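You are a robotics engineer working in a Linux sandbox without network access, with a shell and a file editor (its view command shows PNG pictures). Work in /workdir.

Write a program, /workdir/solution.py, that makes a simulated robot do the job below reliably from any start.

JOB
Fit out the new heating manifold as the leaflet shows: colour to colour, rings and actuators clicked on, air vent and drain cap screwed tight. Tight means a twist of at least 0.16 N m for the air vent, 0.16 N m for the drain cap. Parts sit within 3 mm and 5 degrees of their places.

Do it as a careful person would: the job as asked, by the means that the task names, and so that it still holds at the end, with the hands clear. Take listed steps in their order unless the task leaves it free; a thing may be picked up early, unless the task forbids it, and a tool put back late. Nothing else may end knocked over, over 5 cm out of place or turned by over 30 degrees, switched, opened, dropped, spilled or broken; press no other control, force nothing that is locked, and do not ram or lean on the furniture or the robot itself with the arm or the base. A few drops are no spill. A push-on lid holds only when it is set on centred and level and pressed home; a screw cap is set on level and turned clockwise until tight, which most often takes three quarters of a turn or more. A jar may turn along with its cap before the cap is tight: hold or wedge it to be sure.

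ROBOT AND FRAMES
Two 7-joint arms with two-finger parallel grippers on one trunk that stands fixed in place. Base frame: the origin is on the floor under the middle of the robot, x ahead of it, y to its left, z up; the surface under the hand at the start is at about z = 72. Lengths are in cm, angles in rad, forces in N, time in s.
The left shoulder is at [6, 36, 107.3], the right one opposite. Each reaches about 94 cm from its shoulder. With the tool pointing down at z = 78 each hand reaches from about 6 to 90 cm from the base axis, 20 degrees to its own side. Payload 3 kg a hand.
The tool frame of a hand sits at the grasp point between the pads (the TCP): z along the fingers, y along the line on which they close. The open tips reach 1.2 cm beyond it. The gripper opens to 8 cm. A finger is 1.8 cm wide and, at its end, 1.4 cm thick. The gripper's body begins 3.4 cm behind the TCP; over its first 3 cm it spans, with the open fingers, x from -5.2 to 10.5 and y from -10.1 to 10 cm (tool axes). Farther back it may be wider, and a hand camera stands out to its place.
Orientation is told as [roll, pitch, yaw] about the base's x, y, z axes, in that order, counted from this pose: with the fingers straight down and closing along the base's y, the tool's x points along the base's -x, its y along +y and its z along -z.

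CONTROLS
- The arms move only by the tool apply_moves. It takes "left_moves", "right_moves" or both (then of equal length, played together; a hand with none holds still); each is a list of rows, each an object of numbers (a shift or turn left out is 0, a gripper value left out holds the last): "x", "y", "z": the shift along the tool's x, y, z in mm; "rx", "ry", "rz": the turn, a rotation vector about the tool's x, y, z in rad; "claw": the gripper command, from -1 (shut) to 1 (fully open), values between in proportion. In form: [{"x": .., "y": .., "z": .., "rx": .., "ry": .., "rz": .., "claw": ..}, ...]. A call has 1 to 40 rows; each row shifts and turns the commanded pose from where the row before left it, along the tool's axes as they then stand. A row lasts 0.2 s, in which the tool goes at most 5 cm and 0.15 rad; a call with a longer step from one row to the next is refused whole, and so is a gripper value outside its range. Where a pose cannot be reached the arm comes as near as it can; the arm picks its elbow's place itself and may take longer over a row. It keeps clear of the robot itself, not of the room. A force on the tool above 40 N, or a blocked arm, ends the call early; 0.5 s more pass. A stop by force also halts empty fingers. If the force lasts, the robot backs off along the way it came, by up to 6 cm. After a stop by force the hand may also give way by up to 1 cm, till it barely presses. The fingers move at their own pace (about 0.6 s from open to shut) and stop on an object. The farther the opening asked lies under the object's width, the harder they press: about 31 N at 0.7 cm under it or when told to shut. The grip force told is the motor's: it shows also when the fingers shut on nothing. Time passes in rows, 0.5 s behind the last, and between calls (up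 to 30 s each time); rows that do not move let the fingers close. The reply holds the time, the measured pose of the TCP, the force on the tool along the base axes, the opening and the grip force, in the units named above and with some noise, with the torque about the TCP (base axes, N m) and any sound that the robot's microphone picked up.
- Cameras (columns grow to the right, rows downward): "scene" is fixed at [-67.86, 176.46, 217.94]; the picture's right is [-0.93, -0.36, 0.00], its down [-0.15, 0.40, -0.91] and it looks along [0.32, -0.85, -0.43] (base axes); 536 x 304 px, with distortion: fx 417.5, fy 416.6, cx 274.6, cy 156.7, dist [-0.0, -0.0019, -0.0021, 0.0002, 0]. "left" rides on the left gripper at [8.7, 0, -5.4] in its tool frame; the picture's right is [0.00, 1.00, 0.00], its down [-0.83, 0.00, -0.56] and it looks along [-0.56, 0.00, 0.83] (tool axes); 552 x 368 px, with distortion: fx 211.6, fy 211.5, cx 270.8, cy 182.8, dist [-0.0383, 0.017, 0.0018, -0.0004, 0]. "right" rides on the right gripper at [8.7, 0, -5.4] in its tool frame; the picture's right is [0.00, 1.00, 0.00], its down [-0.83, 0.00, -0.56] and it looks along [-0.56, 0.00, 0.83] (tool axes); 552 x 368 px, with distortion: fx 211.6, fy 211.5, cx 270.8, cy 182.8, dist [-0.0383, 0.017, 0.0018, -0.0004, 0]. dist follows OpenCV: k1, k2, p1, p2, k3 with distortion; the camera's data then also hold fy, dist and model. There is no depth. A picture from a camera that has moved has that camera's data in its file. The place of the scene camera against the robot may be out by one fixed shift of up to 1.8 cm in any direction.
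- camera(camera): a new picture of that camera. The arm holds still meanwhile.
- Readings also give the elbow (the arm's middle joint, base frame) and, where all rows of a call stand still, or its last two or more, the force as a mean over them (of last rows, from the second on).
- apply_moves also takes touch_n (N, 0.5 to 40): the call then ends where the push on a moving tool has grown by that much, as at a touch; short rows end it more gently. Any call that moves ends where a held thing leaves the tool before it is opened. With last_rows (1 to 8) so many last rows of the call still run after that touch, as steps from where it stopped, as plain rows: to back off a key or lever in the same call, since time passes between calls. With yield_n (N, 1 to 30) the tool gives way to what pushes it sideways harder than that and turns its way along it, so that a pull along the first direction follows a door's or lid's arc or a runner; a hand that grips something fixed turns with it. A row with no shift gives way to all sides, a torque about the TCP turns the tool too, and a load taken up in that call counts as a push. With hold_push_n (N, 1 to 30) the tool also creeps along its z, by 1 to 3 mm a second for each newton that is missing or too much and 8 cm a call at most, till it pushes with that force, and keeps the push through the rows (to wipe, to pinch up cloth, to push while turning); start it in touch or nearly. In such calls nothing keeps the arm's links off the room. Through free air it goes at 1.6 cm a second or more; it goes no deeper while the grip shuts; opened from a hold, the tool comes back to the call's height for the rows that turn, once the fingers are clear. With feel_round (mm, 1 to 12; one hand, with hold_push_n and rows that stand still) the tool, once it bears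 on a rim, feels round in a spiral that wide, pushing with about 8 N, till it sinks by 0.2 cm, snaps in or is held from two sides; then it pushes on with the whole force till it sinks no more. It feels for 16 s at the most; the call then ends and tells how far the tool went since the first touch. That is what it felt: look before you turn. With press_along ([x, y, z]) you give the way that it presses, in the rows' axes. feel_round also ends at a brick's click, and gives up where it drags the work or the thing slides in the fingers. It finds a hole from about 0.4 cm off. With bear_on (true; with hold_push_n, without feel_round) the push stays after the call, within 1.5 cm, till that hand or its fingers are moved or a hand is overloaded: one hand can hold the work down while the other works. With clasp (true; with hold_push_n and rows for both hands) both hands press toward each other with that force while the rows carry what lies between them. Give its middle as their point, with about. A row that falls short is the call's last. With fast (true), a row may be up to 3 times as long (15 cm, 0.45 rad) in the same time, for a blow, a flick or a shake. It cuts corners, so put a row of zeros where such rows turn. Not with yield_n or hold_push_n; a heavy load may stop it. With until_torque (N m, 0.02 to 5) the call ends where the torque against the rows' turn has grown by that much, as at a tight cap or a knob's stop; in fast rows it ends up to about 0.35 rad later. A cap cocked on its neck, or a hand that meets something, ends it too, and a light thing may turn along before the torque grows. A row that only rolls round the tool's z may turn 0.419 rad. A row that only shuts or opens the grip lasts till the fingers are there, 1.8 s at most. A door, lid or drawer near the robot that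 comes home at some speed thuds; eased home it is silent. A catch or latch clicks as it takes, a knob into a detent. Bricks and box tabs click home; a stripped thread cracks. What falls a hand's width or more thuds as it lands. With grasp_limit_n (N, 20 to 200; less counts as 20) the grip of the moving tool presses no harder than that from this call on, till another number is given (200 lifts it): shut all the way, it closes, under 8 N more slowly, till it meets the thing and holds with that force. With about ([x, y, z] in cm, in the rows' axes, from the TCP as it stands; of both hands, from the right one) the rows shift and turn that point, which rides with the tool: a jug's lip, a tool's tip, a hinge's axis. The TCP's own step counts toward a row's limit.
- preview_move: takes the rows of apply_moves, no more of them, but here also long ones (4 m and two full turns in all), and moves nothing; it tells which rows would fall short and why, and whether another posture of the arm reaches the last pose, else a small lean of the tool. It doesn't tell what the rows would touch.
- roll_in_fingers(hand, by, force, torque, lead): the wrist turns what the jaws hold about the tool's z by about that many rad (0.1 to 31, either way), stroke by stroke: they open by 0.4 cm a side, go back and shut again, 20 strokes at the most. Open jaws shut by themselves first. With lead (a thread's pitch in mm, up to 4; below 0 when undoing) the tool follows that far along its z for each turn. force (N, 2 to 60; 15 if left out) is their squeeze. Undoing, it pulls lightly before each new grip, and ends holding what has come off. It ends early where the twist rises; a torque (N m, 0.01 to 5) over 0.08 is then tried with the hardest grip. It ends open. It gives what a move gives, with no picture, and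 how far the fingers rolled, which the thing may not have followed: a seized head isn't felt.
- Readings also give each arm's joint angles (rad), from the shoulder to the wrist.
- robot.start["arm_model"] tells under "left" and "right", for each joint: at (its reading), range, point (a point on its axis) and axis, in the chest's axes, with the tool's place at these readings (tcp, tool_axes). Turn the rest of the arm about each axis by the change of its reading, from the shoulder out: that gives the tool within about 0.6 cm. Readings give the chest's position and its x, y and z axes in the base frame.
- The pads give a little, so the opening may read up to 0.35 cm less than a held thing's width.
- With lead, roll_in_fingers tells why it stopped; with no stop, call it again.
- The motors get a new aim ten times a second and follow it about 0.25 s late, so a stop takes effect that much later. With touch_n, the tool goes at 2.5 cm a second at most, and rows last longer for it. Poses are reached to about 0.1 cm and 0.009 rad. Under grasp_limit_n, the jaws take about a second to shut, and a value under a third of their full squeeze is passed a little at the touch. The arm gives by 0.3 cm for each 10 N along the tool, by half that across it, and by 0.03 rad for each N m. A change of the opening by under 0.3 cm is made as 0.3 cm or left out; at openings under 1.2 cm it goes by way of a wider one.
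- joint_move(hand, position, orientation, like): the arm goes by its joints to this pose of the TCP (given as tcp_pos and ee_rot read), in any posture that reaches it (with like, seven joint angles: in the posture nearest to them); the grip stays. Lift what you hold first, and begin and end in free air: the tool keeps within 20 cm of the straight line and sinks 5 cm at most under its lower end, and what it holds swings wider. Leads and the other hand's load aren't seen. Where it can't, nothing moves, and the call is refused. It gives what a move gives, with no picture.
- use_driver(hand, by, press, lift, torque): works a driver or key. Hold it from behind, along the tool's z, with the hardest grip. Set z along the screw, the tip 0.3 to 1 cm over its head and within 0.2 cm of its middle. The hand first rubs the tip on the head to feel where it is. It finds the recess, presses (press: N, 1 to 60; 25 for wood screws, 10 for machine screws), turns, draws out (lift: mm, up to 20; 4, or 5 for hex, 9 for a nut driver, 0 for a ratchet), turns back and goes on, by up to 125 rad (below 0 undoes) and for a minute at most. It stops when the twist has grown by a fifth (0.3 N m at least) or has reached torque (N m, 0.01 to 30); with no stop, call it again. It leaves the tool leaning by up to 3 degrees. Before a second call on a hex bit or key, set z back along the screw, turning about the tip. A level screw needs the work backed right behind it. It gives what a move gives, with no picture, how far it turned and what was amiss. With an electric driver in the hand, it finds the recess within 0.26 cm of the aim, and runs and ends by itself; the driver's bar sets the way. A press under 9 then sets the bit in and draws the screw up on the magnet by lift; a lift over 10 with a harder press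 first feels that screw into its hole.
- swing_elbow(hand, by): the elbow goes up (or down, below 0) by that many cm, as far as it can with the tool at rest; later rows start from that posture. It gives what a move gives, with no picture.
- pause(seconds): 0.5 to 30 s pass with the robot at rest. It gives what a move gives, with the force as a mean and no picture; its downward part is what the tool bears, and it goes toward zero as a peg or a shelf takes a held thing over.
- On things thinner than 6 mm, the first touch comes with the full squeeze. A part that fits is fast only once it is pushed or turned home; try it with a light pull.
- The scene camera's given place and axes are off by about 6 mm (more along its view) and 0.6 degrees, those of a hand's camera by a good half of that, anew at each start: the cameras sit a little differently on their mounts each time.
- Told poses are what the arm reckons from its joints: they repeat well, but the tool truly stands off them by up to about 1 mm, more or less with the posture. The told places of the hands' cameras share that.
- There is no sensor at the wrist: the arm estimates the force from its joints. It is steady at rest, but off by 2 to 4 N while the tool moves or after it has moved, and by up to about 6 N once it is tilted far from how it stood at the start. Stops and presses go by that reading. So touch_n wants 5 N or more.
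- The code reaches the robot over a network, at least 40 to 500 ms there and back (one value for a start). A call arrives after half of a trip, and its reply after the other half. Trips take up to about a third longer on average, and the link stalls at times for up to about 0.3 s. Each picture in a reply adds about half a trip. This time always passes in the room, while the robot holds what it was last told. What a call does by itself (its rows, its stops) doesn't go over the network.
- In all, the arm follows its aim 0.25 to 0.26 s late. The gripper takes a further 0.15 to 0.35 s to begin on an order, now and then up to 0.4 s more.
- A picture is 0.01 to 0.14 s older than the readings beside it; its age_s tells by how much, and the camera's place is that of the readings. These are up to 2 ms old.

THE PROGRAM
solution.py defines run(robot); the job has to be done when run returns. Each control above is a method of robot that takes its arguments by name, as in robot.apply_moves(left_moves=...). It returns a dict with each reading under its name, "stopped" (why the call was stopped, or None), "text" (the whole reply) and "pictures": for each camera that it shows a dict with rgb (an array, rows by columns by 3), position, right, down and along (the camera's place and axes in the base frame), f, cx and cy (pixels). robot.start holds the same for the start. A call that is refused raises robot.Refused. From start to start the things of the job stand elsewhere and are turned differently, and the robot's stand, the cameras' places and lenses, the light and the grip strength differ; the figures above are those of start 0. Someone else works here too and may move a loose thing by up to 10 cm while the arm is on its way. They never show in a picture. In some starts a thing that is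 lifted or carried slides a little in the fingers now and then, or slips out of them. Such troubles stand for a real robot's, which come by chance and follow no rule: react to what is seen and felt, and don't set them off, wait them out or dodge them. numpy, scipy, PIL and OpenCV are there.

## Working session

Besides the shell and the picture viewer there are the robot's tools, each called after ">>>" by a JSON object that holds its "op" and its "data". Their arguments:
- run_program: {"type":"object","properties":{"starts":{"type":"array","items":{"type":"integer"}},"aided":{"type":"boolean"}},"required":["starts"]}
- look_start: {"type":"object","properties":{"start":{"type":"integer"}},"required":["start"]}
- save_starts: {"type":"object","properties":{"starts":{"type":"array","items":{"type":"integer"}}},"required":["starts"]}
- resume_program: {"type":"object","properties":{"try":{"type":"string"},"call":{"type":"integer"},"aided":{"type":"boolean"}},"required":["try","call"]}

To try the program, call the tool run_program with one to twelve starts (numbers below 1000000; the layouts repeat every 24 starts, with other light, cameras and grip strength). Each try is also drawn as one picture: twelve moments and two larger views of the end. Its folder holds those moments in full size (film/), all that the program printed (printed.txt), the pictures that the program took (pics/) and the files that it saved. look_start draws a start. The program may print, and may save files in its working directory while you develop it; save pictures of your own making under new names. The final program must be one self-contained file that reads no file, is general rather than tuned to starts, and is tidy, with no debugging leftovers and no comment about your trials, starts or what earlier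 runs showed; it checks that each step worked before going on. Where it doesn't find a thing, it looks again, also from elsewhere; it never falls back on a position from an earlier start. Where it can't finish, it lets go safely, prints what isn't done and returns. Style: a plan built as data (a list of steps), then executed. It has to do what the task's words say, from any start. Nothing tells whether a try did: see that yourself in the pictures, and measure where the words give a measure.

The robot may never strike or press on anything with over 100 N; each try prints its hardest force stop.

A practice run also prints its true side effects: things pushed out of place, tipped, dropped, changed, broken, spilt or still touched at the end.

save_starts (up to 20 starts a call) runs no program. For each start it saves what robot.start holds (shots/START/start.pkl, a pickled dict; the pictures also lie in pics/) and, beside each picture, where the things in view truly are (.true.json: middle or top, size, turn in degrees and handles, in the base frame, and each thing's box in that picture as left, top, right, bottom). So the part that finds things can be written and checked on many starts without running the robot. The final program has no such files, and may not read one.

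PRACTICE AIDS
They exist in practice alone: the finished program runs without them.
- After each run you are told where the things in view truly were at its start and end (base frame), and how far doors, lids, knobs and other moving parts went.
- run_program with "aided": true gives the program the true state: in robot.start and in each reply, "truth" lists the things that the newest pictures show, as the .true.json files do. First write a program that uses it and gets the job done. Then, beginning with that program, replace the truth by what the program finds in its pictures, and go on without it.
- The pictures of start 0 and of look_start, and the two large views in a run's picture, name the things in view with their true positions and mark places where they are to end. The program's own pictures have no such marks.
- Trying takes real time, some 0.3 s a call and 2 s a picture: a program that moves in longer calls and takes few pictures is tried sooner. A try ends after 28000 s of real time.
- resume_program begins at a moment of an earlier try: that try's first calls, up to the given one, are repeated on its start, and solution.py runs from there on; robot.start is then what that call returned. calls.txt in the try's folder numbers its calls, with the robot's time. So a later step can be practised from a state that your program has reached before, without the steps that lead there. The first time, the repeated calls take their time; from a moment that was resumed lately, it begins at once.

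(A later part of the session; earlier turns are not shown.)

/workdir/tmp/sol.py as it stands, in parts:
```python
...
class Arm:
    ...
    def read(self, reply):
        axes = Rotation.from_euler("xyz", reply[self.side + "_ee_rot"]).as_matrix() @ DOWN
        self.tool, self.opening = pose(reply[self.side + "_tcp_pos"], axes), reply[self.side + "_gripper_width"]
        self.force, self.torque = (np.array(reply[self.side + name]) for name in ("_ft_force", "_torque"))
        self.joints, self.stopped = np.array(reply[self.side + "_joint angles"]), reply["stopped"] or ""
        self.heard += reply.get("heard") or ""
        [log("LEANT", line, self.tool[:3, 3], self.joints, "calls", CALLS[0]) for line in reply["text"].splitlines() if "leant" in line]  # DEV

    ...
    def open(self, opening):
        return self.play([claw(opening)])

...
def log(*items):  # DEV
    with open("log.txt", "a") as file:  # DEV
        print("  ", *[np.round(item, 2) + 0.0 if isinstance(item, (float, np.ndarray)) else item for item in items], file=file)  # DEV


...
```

>>> {"op": "run_program", "data": {"starts": [100,101,105,106,110,111,113,114,115,119,126,131]}}

```text
start 100: the program ran to its end; ended at 2112 s after 1021 calls; force stops 0; side effects: none; picture: runs/033_start100/film.png
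truly, at the start (base frame, cm): valve insert middle [66.7, 23.3, 74.4], turned -15.0 degrees; flow meter middle [68.3, -8.7, 75.7], turned -13.0 degrees; valve insert middle [71.4, 23.0, 74.4], turned -90.0 degrees; flow meter middle [71.2, -31.9, 75.7], turned 68.0 degrees; valve insert middle [76.3, 23.9, 74.4], turned -45.0 degrees; flow meter middle [71.9, -28.0, 75.7], turned 176.0 degrees; valve insert middle [90.6, 26.5, 73.0], turned 96.0 degrees; flow meter middle [85.0, -23.0, 75.7], turned -90.0 degrees; blue thermometer middle [66.1, 38.5, 74.3], turned -139.0 degrees; red thermometer middle [83.5, 47.0, 73.4], turned 150.0 degrees; red actuator middle [77.7, -39.6, 74.8], turned 12.0 degrees; locking ring middle [63.8, 31.1, 73.7], turned 35.0 degrees; yellow actuator middle [65.4, -18.4, 74.8], turned 11.0 degrees; locking ring middle [71.4, 29.8, 73.7], turned -90.0 degrees; green actuator middle [85.0, -36.6, 75.5], turned -90.0 degrees; locking ring middle [78.2, 29.8, 73.7], turned -90.0 degrees
truly, at the end (base frame, cm): flow meter middle [82.9, 6.9, 80.2], turned 16.0 degrees; flow meter middle [82.8, -8.1, 80.2], turned 80.0 degrees; flow meter middle [82.9, -3.1, 80.2], turned 156.0 degrees; flow meter middle [82.9, 1.9, 80.2], turned -105.0 degrees; blue thermometer middle [74.9, 13.0, 78.7], turned -159.0 degrees; red thermometer middle [82.9, 12.9, 78.7], turned 103.0 degrees; red actuator middle [74.9, 6.9, 80.6], turned 102.0 degrees; locking ring middle [82.9, -3.1, 79.7], turned 82.0 degrees; yellow actuator middle [74.9, 1.9, 80.6], turned 144.0 degrees; locking ring middle [82.9, 1.9, 79.7], turned -82.0 degrees; green actuator middle [74.9, -3.1, 80.6], turned -58.0 degrees; locking ring middle [82.9, 6.9, 79.7], turned -97.0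 degrees; blue actuator middle [74.8, -8.1, 80.6], turned -112.0 degrees; locking ring middle [82.8, -8.1, 79.7], turned -84.0 degrees; air vent middle [82.8, -14.1, 80.5], turned 148.0 degrees; drain cap middle [74.8, -14.1, 78.8], turned 74.0 degrees
locking ring: the fingers did not close on the locking ring
valve insert: the part slipped out of the fingers
red actuator: the fingers did not close on the red actuator

start 101: the program ran to its end; ended at 1642 s after 823 calls; force stops 0; side effects: none; picture: runs/033_start101/film.png
truly, at the start (base frame, cm): valve insert middle [67.5, 22.5, 74.4], turned -78.0 degrees; flow meter middle [63.6, -6.6, 75.7], turned -46.0 degrees; valve insert middle [88.9, 31.2, 74.4], turned -84.0 degrees; flow meter middle [71.4, -23.0, 75.7], turned -90.0 degrees; valve insert middle [63.1, 26.0, 74.4], turned -161.0 degrees; flow meter middle [80.1, -25.1, 75.7], turned 47.0 degrees; valve insert middle [86.3, 24.6, 74.4], turned -159.0 degrees; flow meter middle [85.0, -23.0, 75.7], turned -90.0 degrees; blue thermometer middle [61.4, 18.2, 74.3], turned 42.0 degrees; red thermometer middle [76.6, 43.6, 73.4], turned -119.0 degrees; red actuator middle [67.3, -28.5, 74.8], turned -176.0 degrees; locking ring middle [65.0, 32.3, 73.7], turned -130.0 degrees; yellow actuator middle [64.4, -18.2, 74.8], turned 67.0 degrees; locking ring middle [71.9, 31.0, 73.7], turned 159.0 degrees; green actuator middle [84.0, -32.6, 74.8], turned -79.0 degrees; locking ring middle [78.2, 29.8, 73.7], turned -90.0 degrees
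truly, at the end (base frame, cm): flow meter middle [82.9, 6.9, 80.2], turned -22.0 degrees; flow meter middle [82.9, -8.0, 80.2], turned -85.0 degrees; flow meter middle [83.0, -3.0, 80.2], turned 29.0 degrees; flow meter middle [82.9, 2.0, 80.2], turned -104.0 degrees; blue thermometer middle [74.9, 13.0, 78.7], turned 47.0 degrees; red thermometer middle [83.0, 12.9, 78.7], turned -157.0 degrees; red actuator middle [74.9, 6.9, 80.6], turned 151.0 degrees; locking ring middle [82.9, -8.1, 79.7], turned -53.0 degrees; yellow actuator middle [74.9, 1.9, 80.6], turned 133.0 degrees; locking ring middle [82.9, -3.1, 79.7], turned -117.0 degrees; green actuator middle [74.9, -3.1, 80.6], turned 109.0 degrees; locking ring middle [82.9, 6.9, 79.7], turned -96.0 degrees; blue actuator middle [74.9, -8.1, 80.6], turned 178.0 degrees; locking ring middle [82.9, 1.9, 79.7], turned -116.0 degrees; air vent middle [82.9, -14.1, 80.5], turned -58.0 degrees; drain cap middle [74.9, -14.1, 78.8], turned -163.0 degrees
valve insert: the part slipped out of the fingers

start 105: the program ran to its end; ended at 1725 s after 1035 calls; force stops 0; side effects: none; picture: runs/033_start105/film.png
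truly, at the start (base frame, cm): valve insert middle [64.6, 23.0, 74.4], turned -90.0 degrees; flow meter middle [64.3, -4.6, 75.7], turned 130.0 degrees; valve insert middle [84.0, 27.6, 74.4], turned 27.0 degrees; flow meter middle [69.6, -26.2, 75.7], turned 165.0 degrees; valve insert middle [88.5, 31.9, 74.4], turned -178.0 degrees; flow meter middle [69.5, -32.2, 75.7], turned 5.0 degrees; valve insert middle [81.7, 20.9, 74.4], turned -23.0 degrees; flow meter middle [83.1, -24.3, 75.7], turned 6.0 degrees; blue thermometer middle [69.9, 33.6, 74.3], turned -157.0 degrees; red thermometer middle [75.5, 42.2, 73.8], turned -177.0 degrees; red actuator middle [79.3, -37.5, 74.8], turned 54.0 degrees; locking ring middle [64.6, 29.8, 73.7], turned -90.0 degrees; yellow actuator middle [64.5, -34.8, 74.8], turned 42.0 degrees; locking ring middle [70.0, 27.3, 73.7], turned 40.0 degrees; green actuator middle [85.0, -36.6, 75.5], turned -90.0 degrees; locking ring middle [76.6, 25.2, 73.7], turned -126.0 degrees
truly, at the end (base frame, cm): flow meter middle [82.9, 6.9, 80.2], turned 152.0 degrees; flow meter middle [82.9, -3.1, 80.2], turned 144.0 degrees; flow meter middle [82.9, -8.0, 80.2], turned -8.0 degrees; flow meter middle [82.9, 1.9, 80.2], turned -15.0 degrees; blue thermometer middle [74.9, 13.0, 78.7], turned -167.0 degrees; red thermometer middle [82.9, 13.0, 78.7], turned 38.0 degrees; red actuator middle [74.9, 7.0, 80.6], turned 61.0 degrees; locking ring middle [82.9, -3.0, 79.7], turned 27.0 degrees; yellow actuator middle [74.9, 2.0, 80.6], turned 123.0 degrees; locking ring middle [82.9, 2.0, 79.7], turned 40.0 degrees; green actuator middle [74.9, -3.0, 80.6], turned -57.0 degrees; locking ring middle [82.9, 7.0, 79.7], turned -130.0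 degrees; blue actuator middle [74.8, -8.0, 80.6], turned -80.0 degrees; locking ring middle [82.8, -8.0, 79.7], turned -28.0 degrees; air vent middle [82.8, -14.0, 80.5], turned -176.0 degrees; drain cap middle [74.8, -14.0, 78.8], turned 11.0 degrees
truly, parts that move: soap bar drawer slides from 0 (shut) to 270 (open) mm: 0 at the start, 0 to 0 on the way, 0 at the end; moth block drawer slides from 0 (shut) to 270 (open) mm: 0 at the start, 0 to 0 on the way, 0 at the end
drain cap: the part slipped out of the fingers
drain cap: the part slipped out of the fingers
red actuator: things have moved near the red actuator
red actuator: the part slipped out of the fingers
yellow actuator: the part slipped out of the fingers

start 106: the program ran to its end; ended at 1709 s after 897 calls; force stops 0; side effects: none; picture: runs/033_start106/film.png
truly, at the start (base frame, cm): valve insert middle [79.5, 27.6, 74.4], turned -84.0 degrees; flow meter middle [67.3, -14.6, 75.7], turned -114.0 degrees; valve insert middle [69.1, 23.5, 74.4], turned 10.0 degrees; flow meter middle [67.1, -22.6, 75.7], turned 144.0 degrees; valve insert middle [90.6, 29.4, 73.0], turned 177.0 degrees; flow meter middle [76.1, -22.4, 75.7], turned -74.0 degrees; valve insert middle [85.0, 23.0, 74.4], turned -90.0 degrees; flow meter middle [85.0, -23.0, 75.7], turned -90.0 degrees; blue thermometer middle [67.6, 37.6, 74.3], turned -73.0 degrees; red thermometer middle [76.9, 46.9, 73.4], turned -155.0 degrees; red actuator middle [80.5, -36.5, 74.8], turned 36.0 degrees; locking ring middle [64.6, 29.8, 73.7], turned -90.0 degrees; yellow actuator middle [61.1, -31.6, 74.8], turned -43.0 degrees; locking ring middle [75.2, 20.8, 73.7], turned 124.0 degrees; green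 actuator middle [74.6, -27.9, 74.8], turned 83.0 degrees; locking ring middle [78.3, 31.8, 73.7], turned 87.0 degrees
truly, at the end (base frame, cm): flow meter middle [82.9, 6.9, 80.2], turned -79.0 degrees; flow meter middle [82.9, 1.9, 80.2], turned 147.0 degrees; flow meter middle [82.8, -8.1, 80.2], turned -62.0 degrees; flow meter middle [82.8, -3.1, 80.2], turned -109.0 degrees; blue thermometer middle [74.9, 13.0, 78.7], turned -86.0 degrees; red thermometer middle [83.0, 12.9, 78.7], turned 161.0 degrees; red actuator middle [74.9, 6.9, 80.6], turned 146.0 degrees; locking ring middle [82.8, -3.1, 79.7], turned 1.0 degrees; yellow actuator middle [74.9, 1.9, 80.6], turned 145.0 degrees; locking ring middle [82.8, -8.1, 79.7], turned 143.0 degrees; green actuator middle [74.8, -3.1, 80.6], turned -112.0 degrees; locking ring middle [82.9, 1.9, 79.7], turned 81.0 degrees; blue actuator middle [74.8, -8.1, 80.6], turned -67.0 degrees; locking ring middle [82.9, 6.9, 79.7], turned -97.0 degrees; air vent middle [82.8, -14.1, 80.5], turned 129.0 degrees; drain cap middle [74.8, -14.1, 78.8], turned -90.0 degrees
truly, parts that move: soap bar drawer slides from 0 (shut) to 270 (open) mm: 0 at the start, 0 to 0 on the way, 0 at the end
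air vent: the part slipped out of the fingers
valve insert: the part slipped out of the fingers

start 110: the program ran to its end; ended at 1458 s after 796 calls; force stops 0; side effects: none; picture: runs/033_start110/film.png
truly, at the start (base frame, cm): valve insert middle [64.6, 23.0, 74.4], turned -90.0 degrees; flow meter middle [65.4, -25.9, 75.7], turned -112.0 degrees; valve insert middle [71.4, 23.0, 74.4], turned -90.0 degrees; flow meter middle [70.0, -32.1, 75.7], turned -85.0 degrees; valve insert middle [91.8, 25.2, 73.5], turned -25.0 degrees; flow meter middle [83.4, -24.0, 75.7], turned -54.0 degrees; valve insert middle [85.0, 23.0, 74.4], turned -90.0 degrees; flow meter middle [82.5, -28.0, 75.7], turned 25.0 degrees; blue thermometer middle [65.4, 8.2, 74.3], turned -3.0 degrees; red thermometer middle [80.7, 47.8, 73.4], turned -100.0 degrees; red actuator middle [77.2, -37.3, 74.8], turned 164.0 degrees; locking ring middle [64.6, 29.8, 73.7], turned -90.0 degrees; yellow actuator middle [64.9, -33.0, 74.8], turned -58.0 degrees; locking ring middle [69.4, 31.9, 73.7], turned 104.0 degrees; green actuator middle [85.0, -36.6, 75.5], turned -90.0 degrees; locking ring middle [77.2, 25.9, 73.7], turned -74.0 degrees
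truly, at the end (base frame, cm): flow meter middle [82.9, 6.9, 80.2], turned -127.0 degrees; flow meter middle [82.8, -8.1, 80.2], turned -64.0 degrees; flow meter middle [82.9, 1.9, 80.2], turned -71.0 degrees; flow meter middle [82.9, -3.1, 80.2], turned 6.0 degrees; blue thermometer middle [74.9, 13.0, 78.7], turned -28.0 degrees; red thermometer middle [82.9, 12.9, 78.7], turned -142.0 degrees; red actuator middle [74.9, 6.9, 80.6], turned 128.0 degrees; locking ring middle [82.9, -3.1, 79.7], turned -61.0 degrees; yellow actuator middle [74.9, 1.9, 80.6], turned -56.0 degrees; locking ring middle [82.8, -8.1, 79.7], turned -142.0 degrees; green actuator middle [74.9, -3.1, 80.6], turned -53.0 degrees; locking ring middle [82.9, 6.9, 79.7], turned -70.0 degrees; blue actuator middle [74.8, -8.1, 80.6], turned 177.0 degrees; locking ring middle [82.9, 1.9, 79.7], turned -83.0 degrees; air vent middle [82.8, -14.1, 80.5], turned -51.0 degrees; drain cap middle [74.8, -14.1, 78.8], turned -156.0 degrees
valve insert: the part slipped out of the fingers

start 111: the program ran to its end; ended at 1397 s after 878 calls; force stops 0; side effects: none; picture: runs/033_start111/film.png
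truly, at the start (base frame, cm): valve insert middle [64.6, 28.0, 74.4], turned -90.0 degrees; flow meter middle [63.4, -2.8, 75.7], turned 168.0 degrees; valve insert middle [71.9, 30.5, 74.4], turned -120.0 degrees; flow meter middle [74.5, -17.5, 75.7], turned 127.0 degrees; valve insert middle [81.5, 27.0, 74.4], turned 21.0 degrees; flow meter middle [84.2, -23.0, 75.7], turned -138.0 degrees; valve insert middle [91.4, 31.2, 73.5], turned 67.0 degrees; flow meter middle [85.0, -18.0, 75.7], turned -90.0 degrees; blue thermometer middle [67.1, 41.6, 74.3], turned -10.0 degrees; red thermometer middle [78.1, 46.5, 73.8], turned -173.0 degrees; red actuator middle [78.2, -31.6, 75.5], turned -90.0 degrees; locking ring middle [63.4, 33.7, 73.7], turned 141.0 degrees; yellow actuator middle [61.2, -33.3, 74.8], turned 52.0 degrees; locking ring middle [74.6, 36.3, 73.7], turned -17.0 degrees; green actuator middle [85.0, -31.6, 75.5], turned -90.0 degrees; locking ring middle [83.1, 33.9, 73.7], turned 27.0 degrees
truly, at the end (base frame, cm): flow meter middle [82.8, 12.0, 80.2], turned -144.0 degrees; flow meter middle [82.9, -3.0, 80.2], turned -153.0 degrees; flow meter middle [82.9, 6.9, 80.2], turned -96.0 degrees; blue thermometer middle [74.9, 18.1, 78.7], turned -26.0 degrees; red thermometer middle [82.9, 18.0, 78.7], turned -180.0 degrees; red actuator middle [74.9, 12.0, 80.6], turned -70.0 degrees; locking ring middle [82.8, 2.0, 79.7], turned 132.0 degrees; yellow actuator middle [74.8, 7.0, 80.6], turned -91.0 degrees; locking ring middle [82.8, 7.0, 79.7], turned -22.0 degrees; green actuator middle [74.8, 2.0, 80.6], turned -70.0 degrees; locking ring middle [82.9, 12.0, 79.7], turned 20.0 degrees; blue actuator middle [74.8, -3.0, 80.6], turned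 -111.0 degrees; locking ring middle [82.8, -3.0, 79.7], turned 47.0 degrees; air vent middle [82.8, -9.0, 80.5], turned -174.0 degrees; drain cap middle [74.8, -9.0, 78.8], turned -31.0 degrees; hand towel middle [61.0, -75.0, 88.1], its own corners [[46.5, -98.1, 88.1], [76.4, -96.9, 88.1], [74.9, -52.6, 88.1], [45.0, -53.9, 88.1]], 100% lying open
air vent: the part slipped out of the fingers
air vent: the part slipped out of the fingers
red thermometer: the part slipped out of the fingers

start 113: the program ran to its end; ended at 1417 s after 790 calls; force stops 0; side effects: none; picture: runs/033_start113/film.png
truly, at the start (base frame, cm): valve insert middle [65.2, 30.9, 74.4], turned 6.0 degrees; flow meter middle [61.2, -30.4, 75.7], turned 173.0 degrees; valve insert middle [69.7, 25.8, 74.4], turned -8.0 degrees; flow meter middle [67.5, -27.0, 75.7], turned 23.0 degrees; valve insert middle [91.0, 30.2, 73.5], turned -115.0 degrees; flow meter middle [74.9, -18.9, 75.7], turned -173.0 degrees; valve insert middle [69.5, 30.7, 74.4], turned -2.0 degrees; flow meter middle [82.5, -19.2, 75.7], turned 79.0 degrees; blue thermometer middle [88.3, 44.9, 74.3], turned 88.0 degrees; red thermometer middle [74.1, 41.1, 74.3], turned 4.0 degrees; red actuator middle [75.5, -34.2, 74.8], turned -69.0 degrees; locking ring middle [76.5, 30.3, 73.7], turned 156.0 degrees; yellow actuator middle [61.6, -23.2, 74.8], turned -102.0 degrees; locking ring middle [66.7, 36.8, 73.7], turned 158.0 degrees; green actuator middle [84.7, -32.7, 74.8], turned 104.0 degrees; locking ring middle [91.6, 37.0, 72.8], turned 38.0 degrees
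truly, at the end (base frame, cm): flow meter middle [82.9, 11.9, 80.2], turned -177.0 degrees; flow meter middle [82.9, -3.1, 80.2], turned 13.0 degrees; flow meter middle [82.9, 1.9, 80.2], turned 150.0 degrees; flow meter middle [82.9, 6.9, 80.2], turned 55.0 degrees; blue thermometer middle [74.8, 18.0, 78.7], turned 64.0 degrees; red thermometer middle [82.9, 18.0, 78.7], turned -25.0 degrees; red actuator middle [74.9, 11.9, 80.6], turned -113.0 degrees; locking ring middle [82.9, 11.9, 79.7], turned 151.0 degrees; yellow actuator middle [74.9, 6.9, 80.6], turned 137.0 degrees; locking ring middle [82.8, 1.9, 79.7], turned 156.0 degrees; green actuator middle [74.8, 1.9, 80.6], turned 121.0 degrees; locking ring middle [82.8, -3.1, 79.7], turned 49.0 degrees; blue actuator middle [74.8, -3.1, 80.6], turned -112.0 degrees; locking ring middle [82.9, 6.9, 79.7], turned 54.0 degrees; air vent middle [82.8, -9.1, 80.5], turned 165.0 degrees; drain cap middle [74.8, -9.1, 78.8], turned -133.0 degrees

start 114: the program ran to its end; ended at 1565 s after 821 calls; force stops 0; side effects: none; picture: runs/033_start114/film.png
truly, at the start (base frame, cm): valve insert middle [78.6, 30.2, 74.4], turned 90.0 degrees; flow meter middle [63.9, 2.8, 75.7], turned -103.0 degrees; valve insert middle [71.4, 23.0, 74.4], turned -90.0 degrees; flow meter middle [71.4, -23.0, 75.7], turned -90.0 degrees; valve insert middle [75.6, 23.2, 74.4], turned 170.0 degrees; flow meter middle [76.6, -22.0, 75.7], turned 22.0 degrees; valve insert middle [87.3, 23.8, 74.4], turned 53.0 degrees; flow meter middle [82.9, -23.7, 75.7], turned -129.0 degrees; blue thermometer middle [62.0, 38.4, 74.3], turned -12.0 degrees; red thermometer middle [77.7, 45.1, 73.4], turned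 -173.0 degrees; red actuator middle [77.4, -32.6, 74.8], turned 41.0 degrees; locking ring middle [64.6, 29.8, 73.7], turned -90.0 degrees; yellow actuator middle [62.9, -3.3, 74.8], turned -143.0 degrees; locking ring middle [72.1, 31.2, 73.7], turned -55.0 degrees; green actuator middle [84.1, -35.6, 74.8], turned -2.0 degrees; locking ring middle [80.9, 23.1, 73.7], turned 94.0 degrees
truly, at the end (base frame, cm): flow meter middle [83.0, 6.9, 80.2], turned -78.0 degrees; flow meter middle [82.9, -8.1, 80.2], turned -87.0 degrees; flow meter middle [82.9, 2.0, 80.2], turned 5.0 degrees; flow meter middle [82.9, -3.0, 80.2], turned -148.0 degrees; blue thermometer middle [75.0, 12.9, 78.7], turned -24.0 degrees; red thermometer middle [83.0, 12.9, 78.7], turned 137.0 degrees; red actuator middle [74.9, 7.0, 80.6], turned 120.0 degrees; locking ring middle [82.9, 1.9, 79.7], turned -86.0 degrees; yellow actuator middle [74.9, 2.0, 80.6], turned 132.0 degrees; locking ring middle [82.9, 6.9, 79.7], turned -52.0 degrees; green actuator middle [74.9, -3.0, 80.6], turned 112.0 degrees; locking ring middle [82.9, -3.1, 79.7], turned 100.0 degrees; blue actuator middle [74.9, -8.0, 80.6], turned -69.0 degrees; locking ring middle [82.9, -8.1, 79.7], turned 58.0 degrees; air vent middle [82.9, -14.1, 80.5], turned -170.0 degrees; drain cap middle [74.9, -14.0, 78.8], turned -164.0 degrees
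truly, parts that move: soap bar drawer slides from 0 (shut) to 270 (open) mm: 0 at the start, 0 to 0 on the way, 0 at the end
valve insert: things have moved near the valve insert

start 115: the program ran to its end; ended at 1801 s after 913 calls; force stops 0; side effects: none; picture: runs/033_start115/film.png
truly, at the start (base frame, cm): valve insert middle [91.8, 24.4, 73.5], turned 163.0 degrees; flow meter middle [67.8, -11.4, 75.7], turned 26.0 degrees; valve insert middle [71.4, 18.0, 74.4], turned -90.0 degrees; flow meter middle [71.4, -28.0, 75.7], turned -90.0 degrees; valve insert middle [64.6, 20.4, 74.4], turned 16.0 degrees; flow meter middle [78.2, -28.0, 75.7], turned -90.0 degrees; valve insert middle [78.9, 25.8, 74.4], turned -112.0 degrees; flow meter middle [85.0, -28.0, 75.7], turned -90.0 degrees; blue thermometer middle [67.0, 7.4, 74.3], turned -60.0 degrees; red thermometer middle [75.9, 40.1, 73.4], turned -5.0 degrees; red actuator middle [78.2, -41.6, 75.5], turned -90.0 degrees; locking ring middle [64.6, 24.8, 73.7], turned -90.0 degrees; yellow actuator middle [65.8, -36.8, 74.8], turned 140.0 degrees; locking ring middle [76.3, 20.2, 73.7], turned -115.0 degrees; green actuator middle [85.0, -38.4, 74.8], turned -86.0 degrees; locking ring middle [71.0, 24.2, 73.7], turned -151.0 degrees
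truly, at the end (base frame, cm): flow meter middle [82.9, 1.8, 80.2], turned 61.0 degrees; flow meter middle [82.9, -13.2, 80.2], turned -87.0 degrees; flow meter middle [82.9, -8.2, 80.2], turned -68.0 degrees; flow meter middle [82.9, -3.2, 80.2], turned -116.0 degrees; blue thermometer middle [75.0, 7.9, 78.7], turned -71.0 degrees; red thermometer middle [83.0, 7.9, 78.7], turned -37.0 degrees; red actuator middle [74.9, 1.9, 80.6], turned -49.0 degrees; locking ring middle [82.9, -3.1, 79.7], turned -71.0 degrees; yellow actuator middle [74.9, -3.1, 80.6], turned 111.0 degrees; locking ring middle [82.9, -8.1, 79.7], turned -55.0 degrees; green actuator middle [74.9, -8.1, 80.6], turned -66.0 degrees; locking ring middle [82.8, -13.1, 79.7], turned -79.0 degrees; blue actuator middle [74.8, -13.1, 80.6], turned 87.0 degrees; locking ring middle [82.9, 1.9, 79.7], turned -54.0 degrees; air vent middle [82.8, -19.1, 80.5], turned 130.0 degrees; drain cap middle [74.8, -19.1, 78.8], turned -96.0 degrees
locking ring: the fingers did not close on the locking ring
green actuator: the part slipped out of the fingers

start 119: the program ran to its end; ended at 1283 s after 784 calls; force stops 0; side effects: none; picture: runs/033_start119/film.png
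truly, at the start (base frame, cm): valve insert middle [64.6, 18.0, 74.4], turned -90.0 degrees; flow meter middle [66.9, -11.4, 75.7], turned 41.0 degrees; valve insert middle [75.6, 19.6, 74.4], turned 139.0 degrees; flow meter middle [73.6, -30.4, 75.7], turned 176.0 degrees; valve insert middle [91.1, 19.9, 73.5], turned 123.0 degrees; flow meter middle [80.6, -31.6, 75.7], turned -162.0 degrees; valve insert middle [80.0, 15.8, 74.4], turned -66.0 degrees; flow meter middle [85.0, -28.0, 75.7], turned -90.0 degrees; blue thermometer middle [64.3, 12.1, 74.3], turned -142.0 degrees; red thermometer middle [83.0, 37.2, 73.4], turned 167.0 degrees; red actuator middle [78.2, -41.6, 75.5], turned -90.0 degrees; locking ring middle [65.6, 22.6, 73.7], turned 3.0 degrees; yellow actuator middle [63.4, -25.4, 74.8], turned 40.0 degrees; locking ring middle [71.4, 24.8, 73.7], turned -90.0 degrees; green actuator middle [85.0, -41.6, 75.5], turned -90.0 degrees; locking ring middle [75.7, 24.5, 73.7], turned 175.0 degrees
truly, at the end (base frame, cm): flow meter middle [82.9, 1.9, 80.2], turned 74.0 degrees; flow meter middle [82.9, -13.1, 80.2], turned 174.0 degrees; flow meter middle [82.9, -8.1, 80.2], turned -138.0 degrees; flow meter middle [82.9, -3.0, 80.2], turned -99.0 degrees; blue thermometer middle [74.9, 7.9, 78.7], turned -134.0 degrees; red thermometer middle [82.9, 8.0, 78.7], turned 150.0 degrees; red actuator middle [74.9, 2.0, 80.6], turned -48.0 degrees; locking ring middle [82.9, -3.1, 79.7], turned 6.0 degrees; yellow actuator middle [74.9, -3.0, 80.6], turned -130.0 degrees; locking ring middle [82.9, -8.1, 79.7], turned -28.0 degrees; green actuator middle [74.9, -8.0, 80.6], turned -63.0 degrees; locking ring middle [82.9, -13.1, 79.7], turned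 -100.0 degrees; blue actuator middle [74.9, -13.0, 80.6], turned 112.0 degrees; locking ring middle [82.9, 1.9, 79.7], turned 6.0 degrees; air vent middle [82.9, -19.1, 80.5], turned -168.0 degrees; drain cap middle [74.9, -19.0, 78.8], turned 24.0 degrees
truly, parts that move: soap bar drawer slides from 0 (shut) to 270 (open) mm: 0 at the start, 0 to 0 on the way, 0 at the end

start 126: the program ran to its end; ended at 1446 s after 779 calls; force stops 0; side effects: none; picture: runs/033_start126/film.png
truly, at the start (base frame, cm): valve insert middle [65.8, 31.7, 74.4], turned 80.0 degrees; flow meter middle [67.0, 2.0, 75.7], turned 177.0 degrees; valve insert middle [82.4, 26.1, 74.4], turned 156.0 degrees; flow meter middle [71.4, -18.0, 75.7], turned -90.0 degrees; valve insert middle [78.2, 28.0, 74.4], turned -90.0 degrees; flow meter middle [78.2, -18.0, 75.7], turned -90.0 degrees; valve insert middle [91.5, 33.9, 73.5], turned 136.0 degrees; flow meter middle [83.6, -27.0, 75.7], turned 41.0 degrees; blue thermometer middle [71.4, 41.6, 74.3], turned -90.0 degrees; red thermometer middle [85.3, 41.5, 74.3], turned 178.0 degrees; red actuator middle [77.8, -33.3, 74.8], turned 40.0 degrees; locking ring middle [63.7, 36.9, 73.7], turned -171.0 degrees; yellow actuator middle [61.3, -24.6, 74.8], turned -13.0 degrees; locking ring middle [79.4, 35.3, 73.7], turned -177.0 degrees; green actuator middle [85.0, -31.6, 75.5], turned -90.0 degrees; locking ring middle [88.0, 29.2, 73.7], turned 178.0 degrees
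truly, at the end (base frame, cm): flow meter middle [82.9, 11.9, 80.2], turned -140.0 degrees; flow meter middle [82.9, 6.9, 80.2], turned -107.0 degrees; flow meter middle [82.9, -3.0, 80.2], turned 0.0 degrees; blue thermometer middle [75.0, 18.0, 78.7], turned -104.0 degrees; red thermometer middle [83.0, 17.9, 78.7], turned 113.0 degrees; red actuator middle [74.9, 12.0, 80.6], turned 150.0 degrees; locking ring middle [82.9, 2.0, 79.7], turned 174.0 degrees; yellow actuator middle [74.9, 7.0, 80.6], turned -174.0 degrees; locking ring middle [82.9, 7.0, 79.7], turned -176.0 degrees; green actuator middle [74.9, 2.0, 80.6], turned -60.0 degrees; locking ring middle [82.8, -3.0, 79.7], turned 167.0 degrees; blue actuator middle [74.8, -3.0, 80.6], turned -68.0 degrees; locking ring middle [82.9, 12.0, 79.7], turned -101.0 degrees; air vent middle [82.8, -9.0, 80.5], turned 163.0 degrees; drain cap middle [74.8, -9.0, 78.8], turned -93.0 degrees; hand towel middle [61.0, -75.0, 88.1], its own corners [[46.5, -98.1, 88.1], [76.4, -96.9, 88.1], [74.9, -52.6, 88.1], [45.0, -53.9, 88.1]], 100% lying open
truly, parts that move: soap bar drawer slides from 0 (shut) to 270 (open) mm: 0 at the start, 0 to 0 on the way, 0 at the end; moth block drawer slides from 0 (shut) to 270 (open) mm: 0 at the start, 0 to 0 on the way, 0 at the end

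start 131: the program ran to its end; ended at 1338 s after 839 calls; force stops 0; side effects: none; picture: runs/033_start131/film.png
truly, at the start (base frame, cm): valve insert middle [62.4, 28.9, 74.4], turned 14.0 degrees; flow meter middle [66.8, -16.1, 75.7], turned -140.0 degrees; valve insert middle [91.5, 25.5, 73.5], turned 75.0 degrees; flow meter middle [71.4, -23.0, 75.7], turned -90.0 degrees; valve insert middle [70.7, 24.9, 74.4], turned 125.0 degrees; flow meter middle [67.7, -24.7, 75.7], turned -167.0 degrees; valve insert middle [92.3, 28.7, 73.0], turned 162.0 degrees; flow meter middle [78.3, -25.3, 75.7], turned 130.0 degrees; blue thermometer middle [77.3, 34.7, 74.3], turned 172.0 degrees; red thermometer middle [82.7, 44.5, 73.4], turned -153.0 degrees; red actuator middle [78.2, -36.6, 75.5], turned -90.0 degrees; locking ring middle [66.5, 30.1, 73.7], turned 0.0 degrees; yellow actuator middle [64.8, -29.9, 74.8], turned 164.0 degrees; locking ring middle [71.4, 29.8, 73.7], turned -90.0 degrees; green actuator middle [84.4, -28.3, 74.8], turned 146.0 degrees; locking ring middle [78.4, 26.2, 73.7], turned -102.0 degrees
truly, at the end (base frame, cm): flow meter middle [82.9, 6.8, 80.2], turned -104.0 degrees; flow meter middle [82.9, 1.9, 80.2], turned -112.0 degrees; flow meter middle [82.8, -8.2, 80.2], turned -151.0 degrees; flow meter middle [82.9, -3.1, 80.2], turned 118.0 degrees; blue thermometer middle [75.0, 12.9, 78.7], turned 162.0 degrees; red thermometer middle [83.0, 12.8, 78.7], turned 161.0 degrees; red actuator middle [74.9, 6.9, 80.6], turned -48.0 degrees; locking ring middle [82.9, -8.1, 79.7], turned 69.0 degrees; yellow actuator middle [74.9, 1.9, 80.6], turned -132.0 degrees; locking ring middle [82.9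, -3.1, 79.7], turned -61.0 degrees; green actuator middle [74.9, -3.1, 80.6], turned 131.0 degrees; locking ring middle [82.9, 1.9, 79.7], turned -93.0 degrees; blue actuator middle [74.9, -8.1, 80.6], turned -82.0 degrees; locking ring middle [82.9, 6.9, 79.7], turned 39.0 degrees; air vent middle [82.8, -14.1, 80.5], turned 128.0 degrees; drain cap middle [74.8, -14.1, 78.8], turned -103.0 degrees
```

```bash
cd /workdir && cp -r src tmp/src_v8; grep LEANT runs/033*/log.txt | head; for r in 100 115; do echo "== $r"; grep -B4 -A4 '!!.*did not' runs/033_start$r/log.txt | grep -v "outline\|on seat" | cut -c1-210 | head -32; done; echo; grep -h "pressed\|pushed" runs/03[23]*/log.txt | awk '{print $1, ($2>0.12?"high":"ok")}' | sort | uniq -c; grep -h "seated" runs/03[23]*/log.txt | awk '{print $4}' | sort -g | tail -8 | tr '\n' ' '
```

```text
== 100
   pick 0.69 0.86 shift [ 0.05 -0.05  0.  ] tilt [0. 0. 0.] q [-0.02  0.98  0.16  1.31  0.06  0.67 -0.8 ]
   bore 0.73 24 0.02807092
   grip 0.0 of 2.8 off [0.01 0.05 0.01] F [-1.   0.9 -0.8]
   no grip [0.01 0.05 0.01] 
   !! locking ring the fingers did not close on the locking ring [83.29 26.27 74.68] calls 413
   survey [78.79 -0.65 72.9 ] missing []
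     new locking ring [84.   32.43 73.7 ] 0.0 [6.18 0.79]
--
   seated 0.27 proud 0.04
   >> red actuator right [ 65.4  -36.2   74.78] set down [ 70.3  -35.55  72.9 ] 7.6 lean 37.5 52.5 calls 794
   pick 0.88 0.88 shift [-0.02 -0.01  0.  ] tilt [0. 0. 0.] q [ 0.12  0.57 -0.17  2.42 -0.19 -0.5   0.2 ]
   no grip [ 0.15 -0.01  0.98] 
   !! red actuator the fingers did not close on the red actuator [ 63.73 -36.25  76.16] calls 804
   survey [78.81 -0.67 72.9 ] missing []
     new red actuator [ 65.41 -36.22  74.78] 90.0 [15.95  0.84]
== 115
   pick 0.74 0.86 shift [0.06 0.02 0.  ] tilt [0. 0. 0.] q [ 0.18  0.7   0.    1.76  0.    0.68 -0.78]
   bore 0.82 24 0.012416261
   grip 0.0 of 2.8 off [-0.04 -0.01  0.02] F [-0.6 -0.2  2. ]
   no grip [-0.04 -0.01  0.02] 
   !! locking ring the fingers did not close on the locking ring [71.07 24.16 74.42] calls 460
   survey [78.86 -5.63 72.9 ] missing []
     new locking ring [76.37 27.67 73.7 ] 0.0 [5.99 0.77]

     19 pressed high
    413 pressed ok
      9 pushed ok
0.16 0.16 0.16 0.17 0.18 0.18 0.22 0.41 
```

```bash
cd /workdir && python3 - <<'EOF'
import glob,re,collections
import numpy as np
D=collections.defaultdict(list)
for f in sorted(glob.glob('runs/03[023]*/log.txt')):
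    kind=None
    L=open(f).read().splitlines()
    for i,l in enumerate(L):
        w=l.split()
        if not w: continue
        if w[0]=='>>': kind=w[2]; pr=None
        if w[0]=='press': snap='snap' in l
        if w[0] in('pressed','pushed'): pr=(float(w[1]),float(w[2]),snap,w[0])
        if w[0]=='seated' and pr:
            D[kind].append((pr[0],pr[1],pr[2],float(w[3])))
            if pr[0]>0.15 or float(w[3])>0.17 or pr[3]=='pushed': print(f.split('/')[1],kind,pr,w[1],w[3])
for k,v in D.items():
    v=np.array(v,float); print(k,len(v),'height',np.percentile(v[:,0],[0,5,50,95,100]).round(2),'load',np.percentile(v[:,1],[0,50,100]).round(0),'snap',v[:,2].mean().round(2),'proud',np.percentile(v[:,3],[0,5,50,95,100]).round(2))
EOF
for f in runs/03[23]*/log.txt; do grep -h "stroke" $f | awk '{printf "%s%s", ($2==0?" | ":" "), ($0~/True/?"H":"") $9}'; echo; done | cut -c1-200
```

```text
030_start89 insert (-0.16, 20.7, False, 'pressed') 0.2 0.29
030_start89 insert (-0.01, 28.4, False, 'pushed') 0.13 0.06
030_start96 thermometer (0.21, 29.4, False, 'pressed') 0.45 0.21
030_start96 thermometer (0.02, 28.9, False, 'pushed') 0.56 0.16
032_start103 thermometer (0.23, 30.8, False, 'pressed') 0.46 0.08
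032_start103 thermometer (0.05, 29.6, False, 'pushed') 0.44 0.02
032_start104 thermometer (0.6, 29.1, False, 'pressed') 0.53 0.05
032_start104 thermometer (0.06, 29.3, False, 'pushed') 0.42 0.0
032_start108 insert (-0.24, 23.8, False, 'pressed') 0.19 0.22
032_start108 insert (0.01, 29.4, False, 'pushed') 0.12 0.07
032_start108 thermometer (0.16, 29.3, False, 'pressed') 0.45 0.16
032_start112 actuator (0.32, 23.1, True, 'pressed') 0.67 -0.08
032_start92 thermometer (0.24, 28.1, False, 'pressed') 0.5 0.17
032_start92 thermometer (0.08, 29.4, False, 'pushed') 0.53 0.09
032_start94 insert (-0.01, 29.5, False, 'pushed') 0.15 0.04
032_start94 thermometer (0.16, 29.8, False, 'pressed') 0.47 0.13
032_start97 meter (0.27, 28.1, False, 'pressed') 0.33 -0.02
032_start97 meter (-0.04, 29.2, False, 'pushed') 0.33 0.02
032_start99 insert (0.2, 30.2, False, 'pressed') 0.1 0.08
032_start99 thermometer (0.16, 28.8, False, 'pressed') 0.73 0.1
032_start99 thermometer (0.2, 28.4, False, 'pressed') 0.49 0.18
033_start106 meter (0.2, 28.7, False, 'pressed') 0.28 0.01
033_start106 meter (0.08, 28.4, False, 'pushed') 0.26 0.01
033_start114 thermometer (0.09, 25.6, False, 'pressed') 0.44 0.18
033_start115 insert (0.0, 28.3, False, 'pushed') 0.1 -0.05
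033_start115 thermometer (0.18, 32.3, False, 'pressed') 0.48 0.12
033_start126 thermometer (0.18, 28.4, False, 'pressed') 0.44 0.15
033_start131 insert (0.09, 22.7, False, 'pressed') 0.22 0.41
033_start131 insert (0.09, 28.6, False, 'pushed') 0.14 0.12
meter 145 height [-0.17 -0.1   0.    0.08  0.27] load [20. 22. 31.] snap 0.0 proud [-0.09 -0.05  0.    0.04  0.06]
ring 140 height [-0.4  -0.13  0.01  0.08  0.13] load [ 4. 17. 22.] snap 1.0 proud [-0.08 -0.06 -0.03  0.01  0.03]
insert 145 height [-0.27 -0.17  0.02  0.1   0.2 ] load [20. 22. 30.] snap 0.0 proud [-0.06 -0.02  0.04  0.13  0.41]
actuator 140 height [-0.16 -0.09  0.    0.08  0.32] load [ 7. 17. 24.] snap 1.0 proud [-0.1  -0.08 -0.03  0.03  0.13]
thermometer 74 height [-0.18  0.    0.08  0.2   0.6 ] load [21. 24. 32.] snap 0.0 proud [0.   0.02 0.09 0.16 0.21]
 | 0.02 0.02 -0.02 0.23 0.02 -0.07 -0.15 -0.08 0.06 0.06 0.25 H-0.19 H-0.23 | -0.01 0.02 0.02 0.03 -0.05 0.01 0.01 -0.01 0.36 H-0.19 H-0.14
 | 0.02 -0.02 -0.03 0.02 0.02 0.01 0.02 0.1 -0.03 0.22 H0.01 H-0.21 | -0.03 0.05 0.03 -0.07 -0.01 -0.02 0.0 -0.05 0.31 0.37 H-0.03
 | -0.03 0.11 -0.05 -0.06 0.09 -0.06 -0.02 0.18 0.2 H-0.13 H-0.13 | -0.02 -0.02 -0.03 -0.13 0.02 0.03 -0.11 -0.01 0.08 H-0.29 H-0.12 H-0.17
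 | -0.03 -0.01 -0.01 -0.02 -0.02 0.01 -0.02 0.07 0.3 -0.04 0.0 H0.07 H-0.19 H-0.01 | -0.05 -0.02 -0.04 0.23 -0.01 -0.03 0.1 0.01 0.26 0.32 H0.01
 | 0.15 0.02 0.09 -0.05 0.01 0.05 0.06 0.03 0.26 H-0.19 H-0.05 | -0.02 0.15 0.1 0.05 -0.11 0.17 0.08 -0.04 0.41 0.24 0.09 H-0.11
 | -0.02 -0.03 -0.11 -0.28 -0.03 0.08 0.03 -0.02 0.17 0.37 H0.02 H0.02 | 0.01 -0.02 0.07 0.01 0.06 0.0 0.0 0.0 0.21 H-0.04 0.25
 | 0.1 -0.01 0.13 0.05 -0.01 -0.07 0.03 -0.16 0.18 0.2 H-0.17 H-0.13 | 0.03 -0.01 0.01 -0.02 -0.01 0.0 0.0 -0.1 0.3 H-0.11 0.22
 | -0.07 0.02 0.0 -0.09 -0.03 -0.1 -0.07 -0.08 0.39 H-0.11 H-0.3 | -0.08 0.0 0.02 -0.03 -0.01 0.03 0.02 -0.07 0.23 H-0.04 H-0.4
 | 0.01 0.06 0.02 0.06 -0.01 0.06 0.02 0.04 0.44 H-0.06 H-0.08 | 0.03 0.06 -0.04 0.02 -0.08 -0.02 -0.03 -0.03 -0.05 H-0.09 H-0.02 H-0.02
 | 0.02 0.08 -0.12 -0.02 0.12 0.07 -0.09 0.03 0.32 H-0.08 H-0.03 | -0.07 -0.07 0.04 -0.09 0.05 -0.01 0.01 0.0 H-0.1 H-0.13 H-0.08
 | 0.0 0.05 0.06 -0.12 -0.01 0.05 0.04 0.05 0.26 0.4 H-0.21 | 0.0 -0.02 0.03 -0.01 -0.01 0.04 -0.08 -0.05 H0.06 H0.03 H-0.15
 | 0.08 -0.03 0.03 0.02 0.01 0.0 0.04 -0.05 0.18 0.25 H-0.06 H-0.21 | -0.03 0.0 -0.01 -0.05 0.04 0.03 0.0 -0.04 0.21 H-0.13 H-0.14
 | 0.06 -0.04 -0.03 0.03 0.08 -0.07 -0.01 -0.13 0.33 0.03 0.09 H-0.17 H-0.11 H-0.26 | 0.22 0.03 -0.05 0.0 -0.02 0.1 0.06 0.05 0.02 0.13 0.09 H-0.01 H-0.18 H-0.14
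 | -0.01 0.01 0.05 0.03 0.1 -0.01 -0.03 -0.02 0.14 H-0.09 H-0.02 H-0.07 | 0.09 0.01 0.03 -0.04 -0.06 0.0 -0.06 0.06 0.21 H-0.2 H-0.22
 | -0.03 0.07 -0.05 -0.05 -0.02 0.1 0.1 0.13 0.22 H-0.02 H-0.05 | 0.01 0.06 0.05 0.01 -0.12 0.05 -0.14 -0.05 0.27 H-0.16 H-0.12
 | 0.0 -0.01 0.03 -0.02 0.01 0.06 0.09 -0.08 0.37 H0.0 H-0.14 | -0.02 0.01 0.02 -0.14 0.08 -0.02 0.03 0.02 H-0.02 H-0.19 H-0.14
 | -0.04 -0.01 -0.03 0.06 0.08 0.0 -0.01 0.03 0.27 H-0.05 H-0.02 | -0.07 0.16 -0.15 -0.06 0.07 -0.06 0.02 -0.09 H-0.23 H-0.36 H0.02
 | -0.02 -0.01 0.0 -0.03 0.0 -0.03 -0.03 -0.08 H0.06 H-0.02 H-0.05 | 0.16 -0.02 0.0 -0.09 0.07 0.01 0.03 0.01 H-0.06 H-0.21 H-0.12
 | 0.03 -0.01 0.06 0.01 0.1 0.0 -0.03 -0.02 0.43 H-0.05 H-0.06 | 0.15 0.0 0.04 0.01 0.06 0.03 0.03 0.0 H-0.13 H-0.06 0.48
 | 0.09 0.02 0.04 -0.08 -0.03 0.07 0.0 -0.09 0.47 H-0.01 H0.0 | -0.04 0.14 -0.05 0.0 -0.05 0.13 0.07 -0.06 H0.08 H0.04 H-0.01
 | -0.05 0.01 0.24 0.11 -0.11 0.01 0.01 0.01 H0.09 H-0.08 H-0.18 | -0.03 0.02 0.11 -0.04 -0.12 -0.14 0.04 0.06 0.04 H-0.08 H-0.05 H-0.06
 | -0.01 -0.01 -0.01 0.02 -0.04 0.04 -0.11 -0.01 0.12 0.14 0.2 H-0.19 H-0.04 | 0.01 -0.01 0.01 0.01 -0.03 0.02 0.01 0.01 0.24 H0.01 H-0.07
 | 0.04 0.01 0.05 -0.05 0.01 0.0 -0.03 -0.14 0.22 H-0.24 H0.01 | 0.0 0.01 0.01 0.04 -0.08 0.09 0.09 -0.11 0.42 0.21 H-0.06
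 | -0.06 0.06 0.01 0.0 -0.02 -0.03 0.02 0.03 H-0.17 0.44 0.55 | 0.02 -0.1 0.05 -0.12 0.06 0.02 0.0 0.1 H-0.2 H-0.23 H-0.07
```

```bash
cd /workdir && grep -h "stroke" runs/032_start92/log.txt | cut -c1-150; grep -h stroke runs/033_start110/log.txt | tail -5 | cut -c1-150; ls runs | awk -F_ '{print $1}' | uniq -c | tr '\n' ' '; grep -l "until_torque" runs/*/solution.py | xargs wc -l | awk '$1<400'
```

```text
   stroke 0 -0.08 T 0.12 open 0.19 twist -0.07 F [ 1.7 -2.6  0.4] [ 1.4 -2.9  0.3] False 
   stroke 1 -0.18 T 0.2 open 0.18 twist 0.02 F [ 2.2 -3.3 -4.4] [ 1.7 -2.7 -4.3] False 
   stroke 2 -0.21 T 0.2 open 0.2 twist 0.0 F [ 0.3 -0.8 -3. ] [ 2.4 -2.3 -3. ] False 
   stroke 3 -0.26 T 0.06 open 0.15 twist -0.09 F [-0.9 -2.8 -1. ] [ 0.3 -1.2 -1.5] False 
   stroke 4 -0.32 T 0.15 open 0.18 twist -0.03 F [ 1.3 -2.2 -2.9] [ 1.5 -2.7 -2.9] False 
   stroke 5 -0.37 T 0.15 open 0.25 twist -0.1 F [ 2.4 -2.5 -0.6] [ 2.6 -2.  -1.6] False 
   stroke 6 -0.39 T 0.05 open 0.12 twist -0.07 F [-2.7  1.6  0.6] [ 1.8 -0.2 -1.3] False 
   stroke 7 -0.42 T 0.16 open 0.24 twist -0.08 F [-0.6 -5.3 -1.4] [ 2.1 -3.6 -1.8] False 
   stroke 8 -0.48 T 0.63 open 0.24 twist 0.39 F [ 2.5 -0.9 -2.1] [ 1.8 -1.8  1.1] False 
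   stroke 9 -0.51 T -0.1 open 0.01 twist -0.11 F [ 1.4 -2.4 -2.1] [ 1.5 -1.7 -3.4] True 
   stroke 10 -0.59 T -0.09 open 0.21 twist -0.3 F [ 1.  -2.7 -2. ] [ 1.9 -2.8 -2.2] True 
   stroke 0 -0.05 T 0.19 open 0.27 twist -0.08 F [ 6.9 -1.2  2.3] [ 2.1 -3.2  1. ] False 
   stroke 1 -0.23 T 0.36 open 0.36 twist 0.0 F [ 3.9 -2.5 -1.6] [ 0.1 -4.5 -1.4] False 
   stroke 2 -0.25 T 0.45 open 0.43 twist 0.02 F [ 6.8 -3.3  1. ] [ 3.5 -4.   0.8] False 
   stroke 3 -0.31 T 0.32 open 0.35 twist -0.03 F [ 8.1 -2.  -2.4] [ 1.2 -2.3 -2.5] False 
   stroke 4 -0.27 T 0.28 open 0.29 twist -0.01 F [-0.5 -4.   0.1] [ 2.  -2.5  0.4] False 
   stroke 5 -0.34 T 0.23 open 0.2 twist 0.03 F [ 9.9 -1.9  0. ] [ 1.3 -1.4  0.5] False 
   stroke 6 -0.35 T 0.4 open 0.38 twist 0.02 F [ 2.6 -4.   1.5] [ 1.1 -2.4 -0.5] False 
   stroke 7 -0.48 T 0.24 open 0.31 twist -0.07 F [ 9.6 -3.1  0.2] [ 1.5 -3.2  0.4] False 
   stroke 8 -0.56 T 0.36 open 0.13 twist 0.23 F [ 7.4 -1.9 -1.3] [ 2.5 -2.2 -1.2] False 
   stroke 9 -0.61 T 0.26 open 0.3 twist -0.04 F [ 1.9 -1.1 -2.5] [ 2.3 -1.1 -3.3] True 
   stroke 10 -0.53 T -0.09 open 0.31 twist -0.4 F [ 2.4 -2.   0.3] [ 1.3 -3.1 -0.7] True 
   stroke 6 -0.41 T -0.1 open -0.12 twist 0.02 F [-0.2 -1.3 -1.5] [ 0.1  0.7 -0.2] False 
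   stroke 7 -0.38 T -0.08 open 0.01 twist -0.09 F [-1.5 -4.1 -0.5] [-2.1 -1.2  0.5] False 
   stroke 8 -0.51 T -0.25 open -0.02 twist -0.23 F [-1.2  1.3  2.2] [-1.6  0.4  1.7] True 
   stroke 9 -0.46 T -0.31 open 0.05 twist -0.36 F [-1.3  0.9  0.6] [ 0.5 -0.2  0. ] True 
   stroke 10 -0.51 T -0.19 open -0.21 twist 0.02 F [3.  0.6 0.7] [0.5 0.7 0.2] True 
      1 002       1 003       1 004       1 005       1 006       1 007       1 008       1 009       1 010      12 011       1 012       8 013       1 014       6 015       1 016       3 017       2 018       6 019       1 020       2 021       2 022       2 023      12 024       1 025      12 026       1 027       1 028      12 029      12 030       1 031      12 032      12 033     172 runs/007_start1/solution.py
    143 runs/008_start2/solution.py
```

```bash
cd /workdir && grep ">>" runs/033_start110/log.txt | head -4 | cut -c1-150; grep stroke runs/033_start110/log.txt | head -11 | tail -4 | cut -c1-120; sed -n 72,104p runs/033_start110/calls.txt | tr '\n' ';'
```

```text
   >> drain cap right [ 75.49 -23.52  73.8 ] fit [ 74.81 -14.03  77.95] 5.02 lean 7.5 7.5 calls 30
   >> air vent right [ 78.17 -29.83  75.54] fit [ 82.75 -14.    77.95] 1.45 lean 15.0 15.0 calls 115
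   >> flow meter left [ 65.38 -25.93  75.75] fit [82.8   6.96 77.3 ] 2.67 lean 30.0 30.0 calls 201
   >> flow meter right [ 83.36 -23.98  75.75] fit [82.85  1.98 77.3 ] 2.08 lean 22.5 22.5 calls 230
   stroke 7 -0.48 T -0.02 open -0.05 twist 0.03 F [-0.9  0.1  0.1] [-1.1  0.   0.1] False 
   stroke 8 -0.58 T 0.27 open 0.0 twist 0.27 F [-0.7 -1.6  0.3] [-0.4  0.9  0. ] False 
   stroke 9 -0.55 T -0.21 open -0.16 twist -0.05 F [ 0.1  0.8 -1.2] [ 0.8 -0.2 -1.2] True 
   stroke 10 -0.62 T -0.04 open -0.02 twist -0.02 F [-1.1  1.9  0.4] [-1.   0.9 -0.1] True 
72 175.1 s apply_moves;73 176.2 s apply_moves;74 177.6 s apply_moves;75 181.7 s apply_moves;76 182.9 s apply_moves;77 186.9 s apply_moves;78 188.0 s apply_moves;79 189.0 s apply_moves;80 190.0 s apply_moves;81 191.4 s apply_moves;82 195.5 s apply_moves;83 196.9 s apply_moves;84 200.9 s apply_moves;85 202.0 s apply_moves;86 203.0 s apply_moves;87 204.1 s apply_moves;88 205.5 s apply_moves;89 209.6 s apply_moves;90 211.0 s apply_moves;91 215.1 s apply_moves;92 216.1 s apply_moves;93 217.1 s apply_moves;94 218.2 s apply_moves;95 219.6 s apply_moves;96 223.7 s apply_moves;97 225.3 s apply_moves;98 229.5 s apply_moves;99 230.9 s apply_moves;100 234.9 s apply_moves;101 236.3 s apply_moves;102 240.4 s apply_moves;103 241.8 s apply_moves;104 244.1 s apply_moves;
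```

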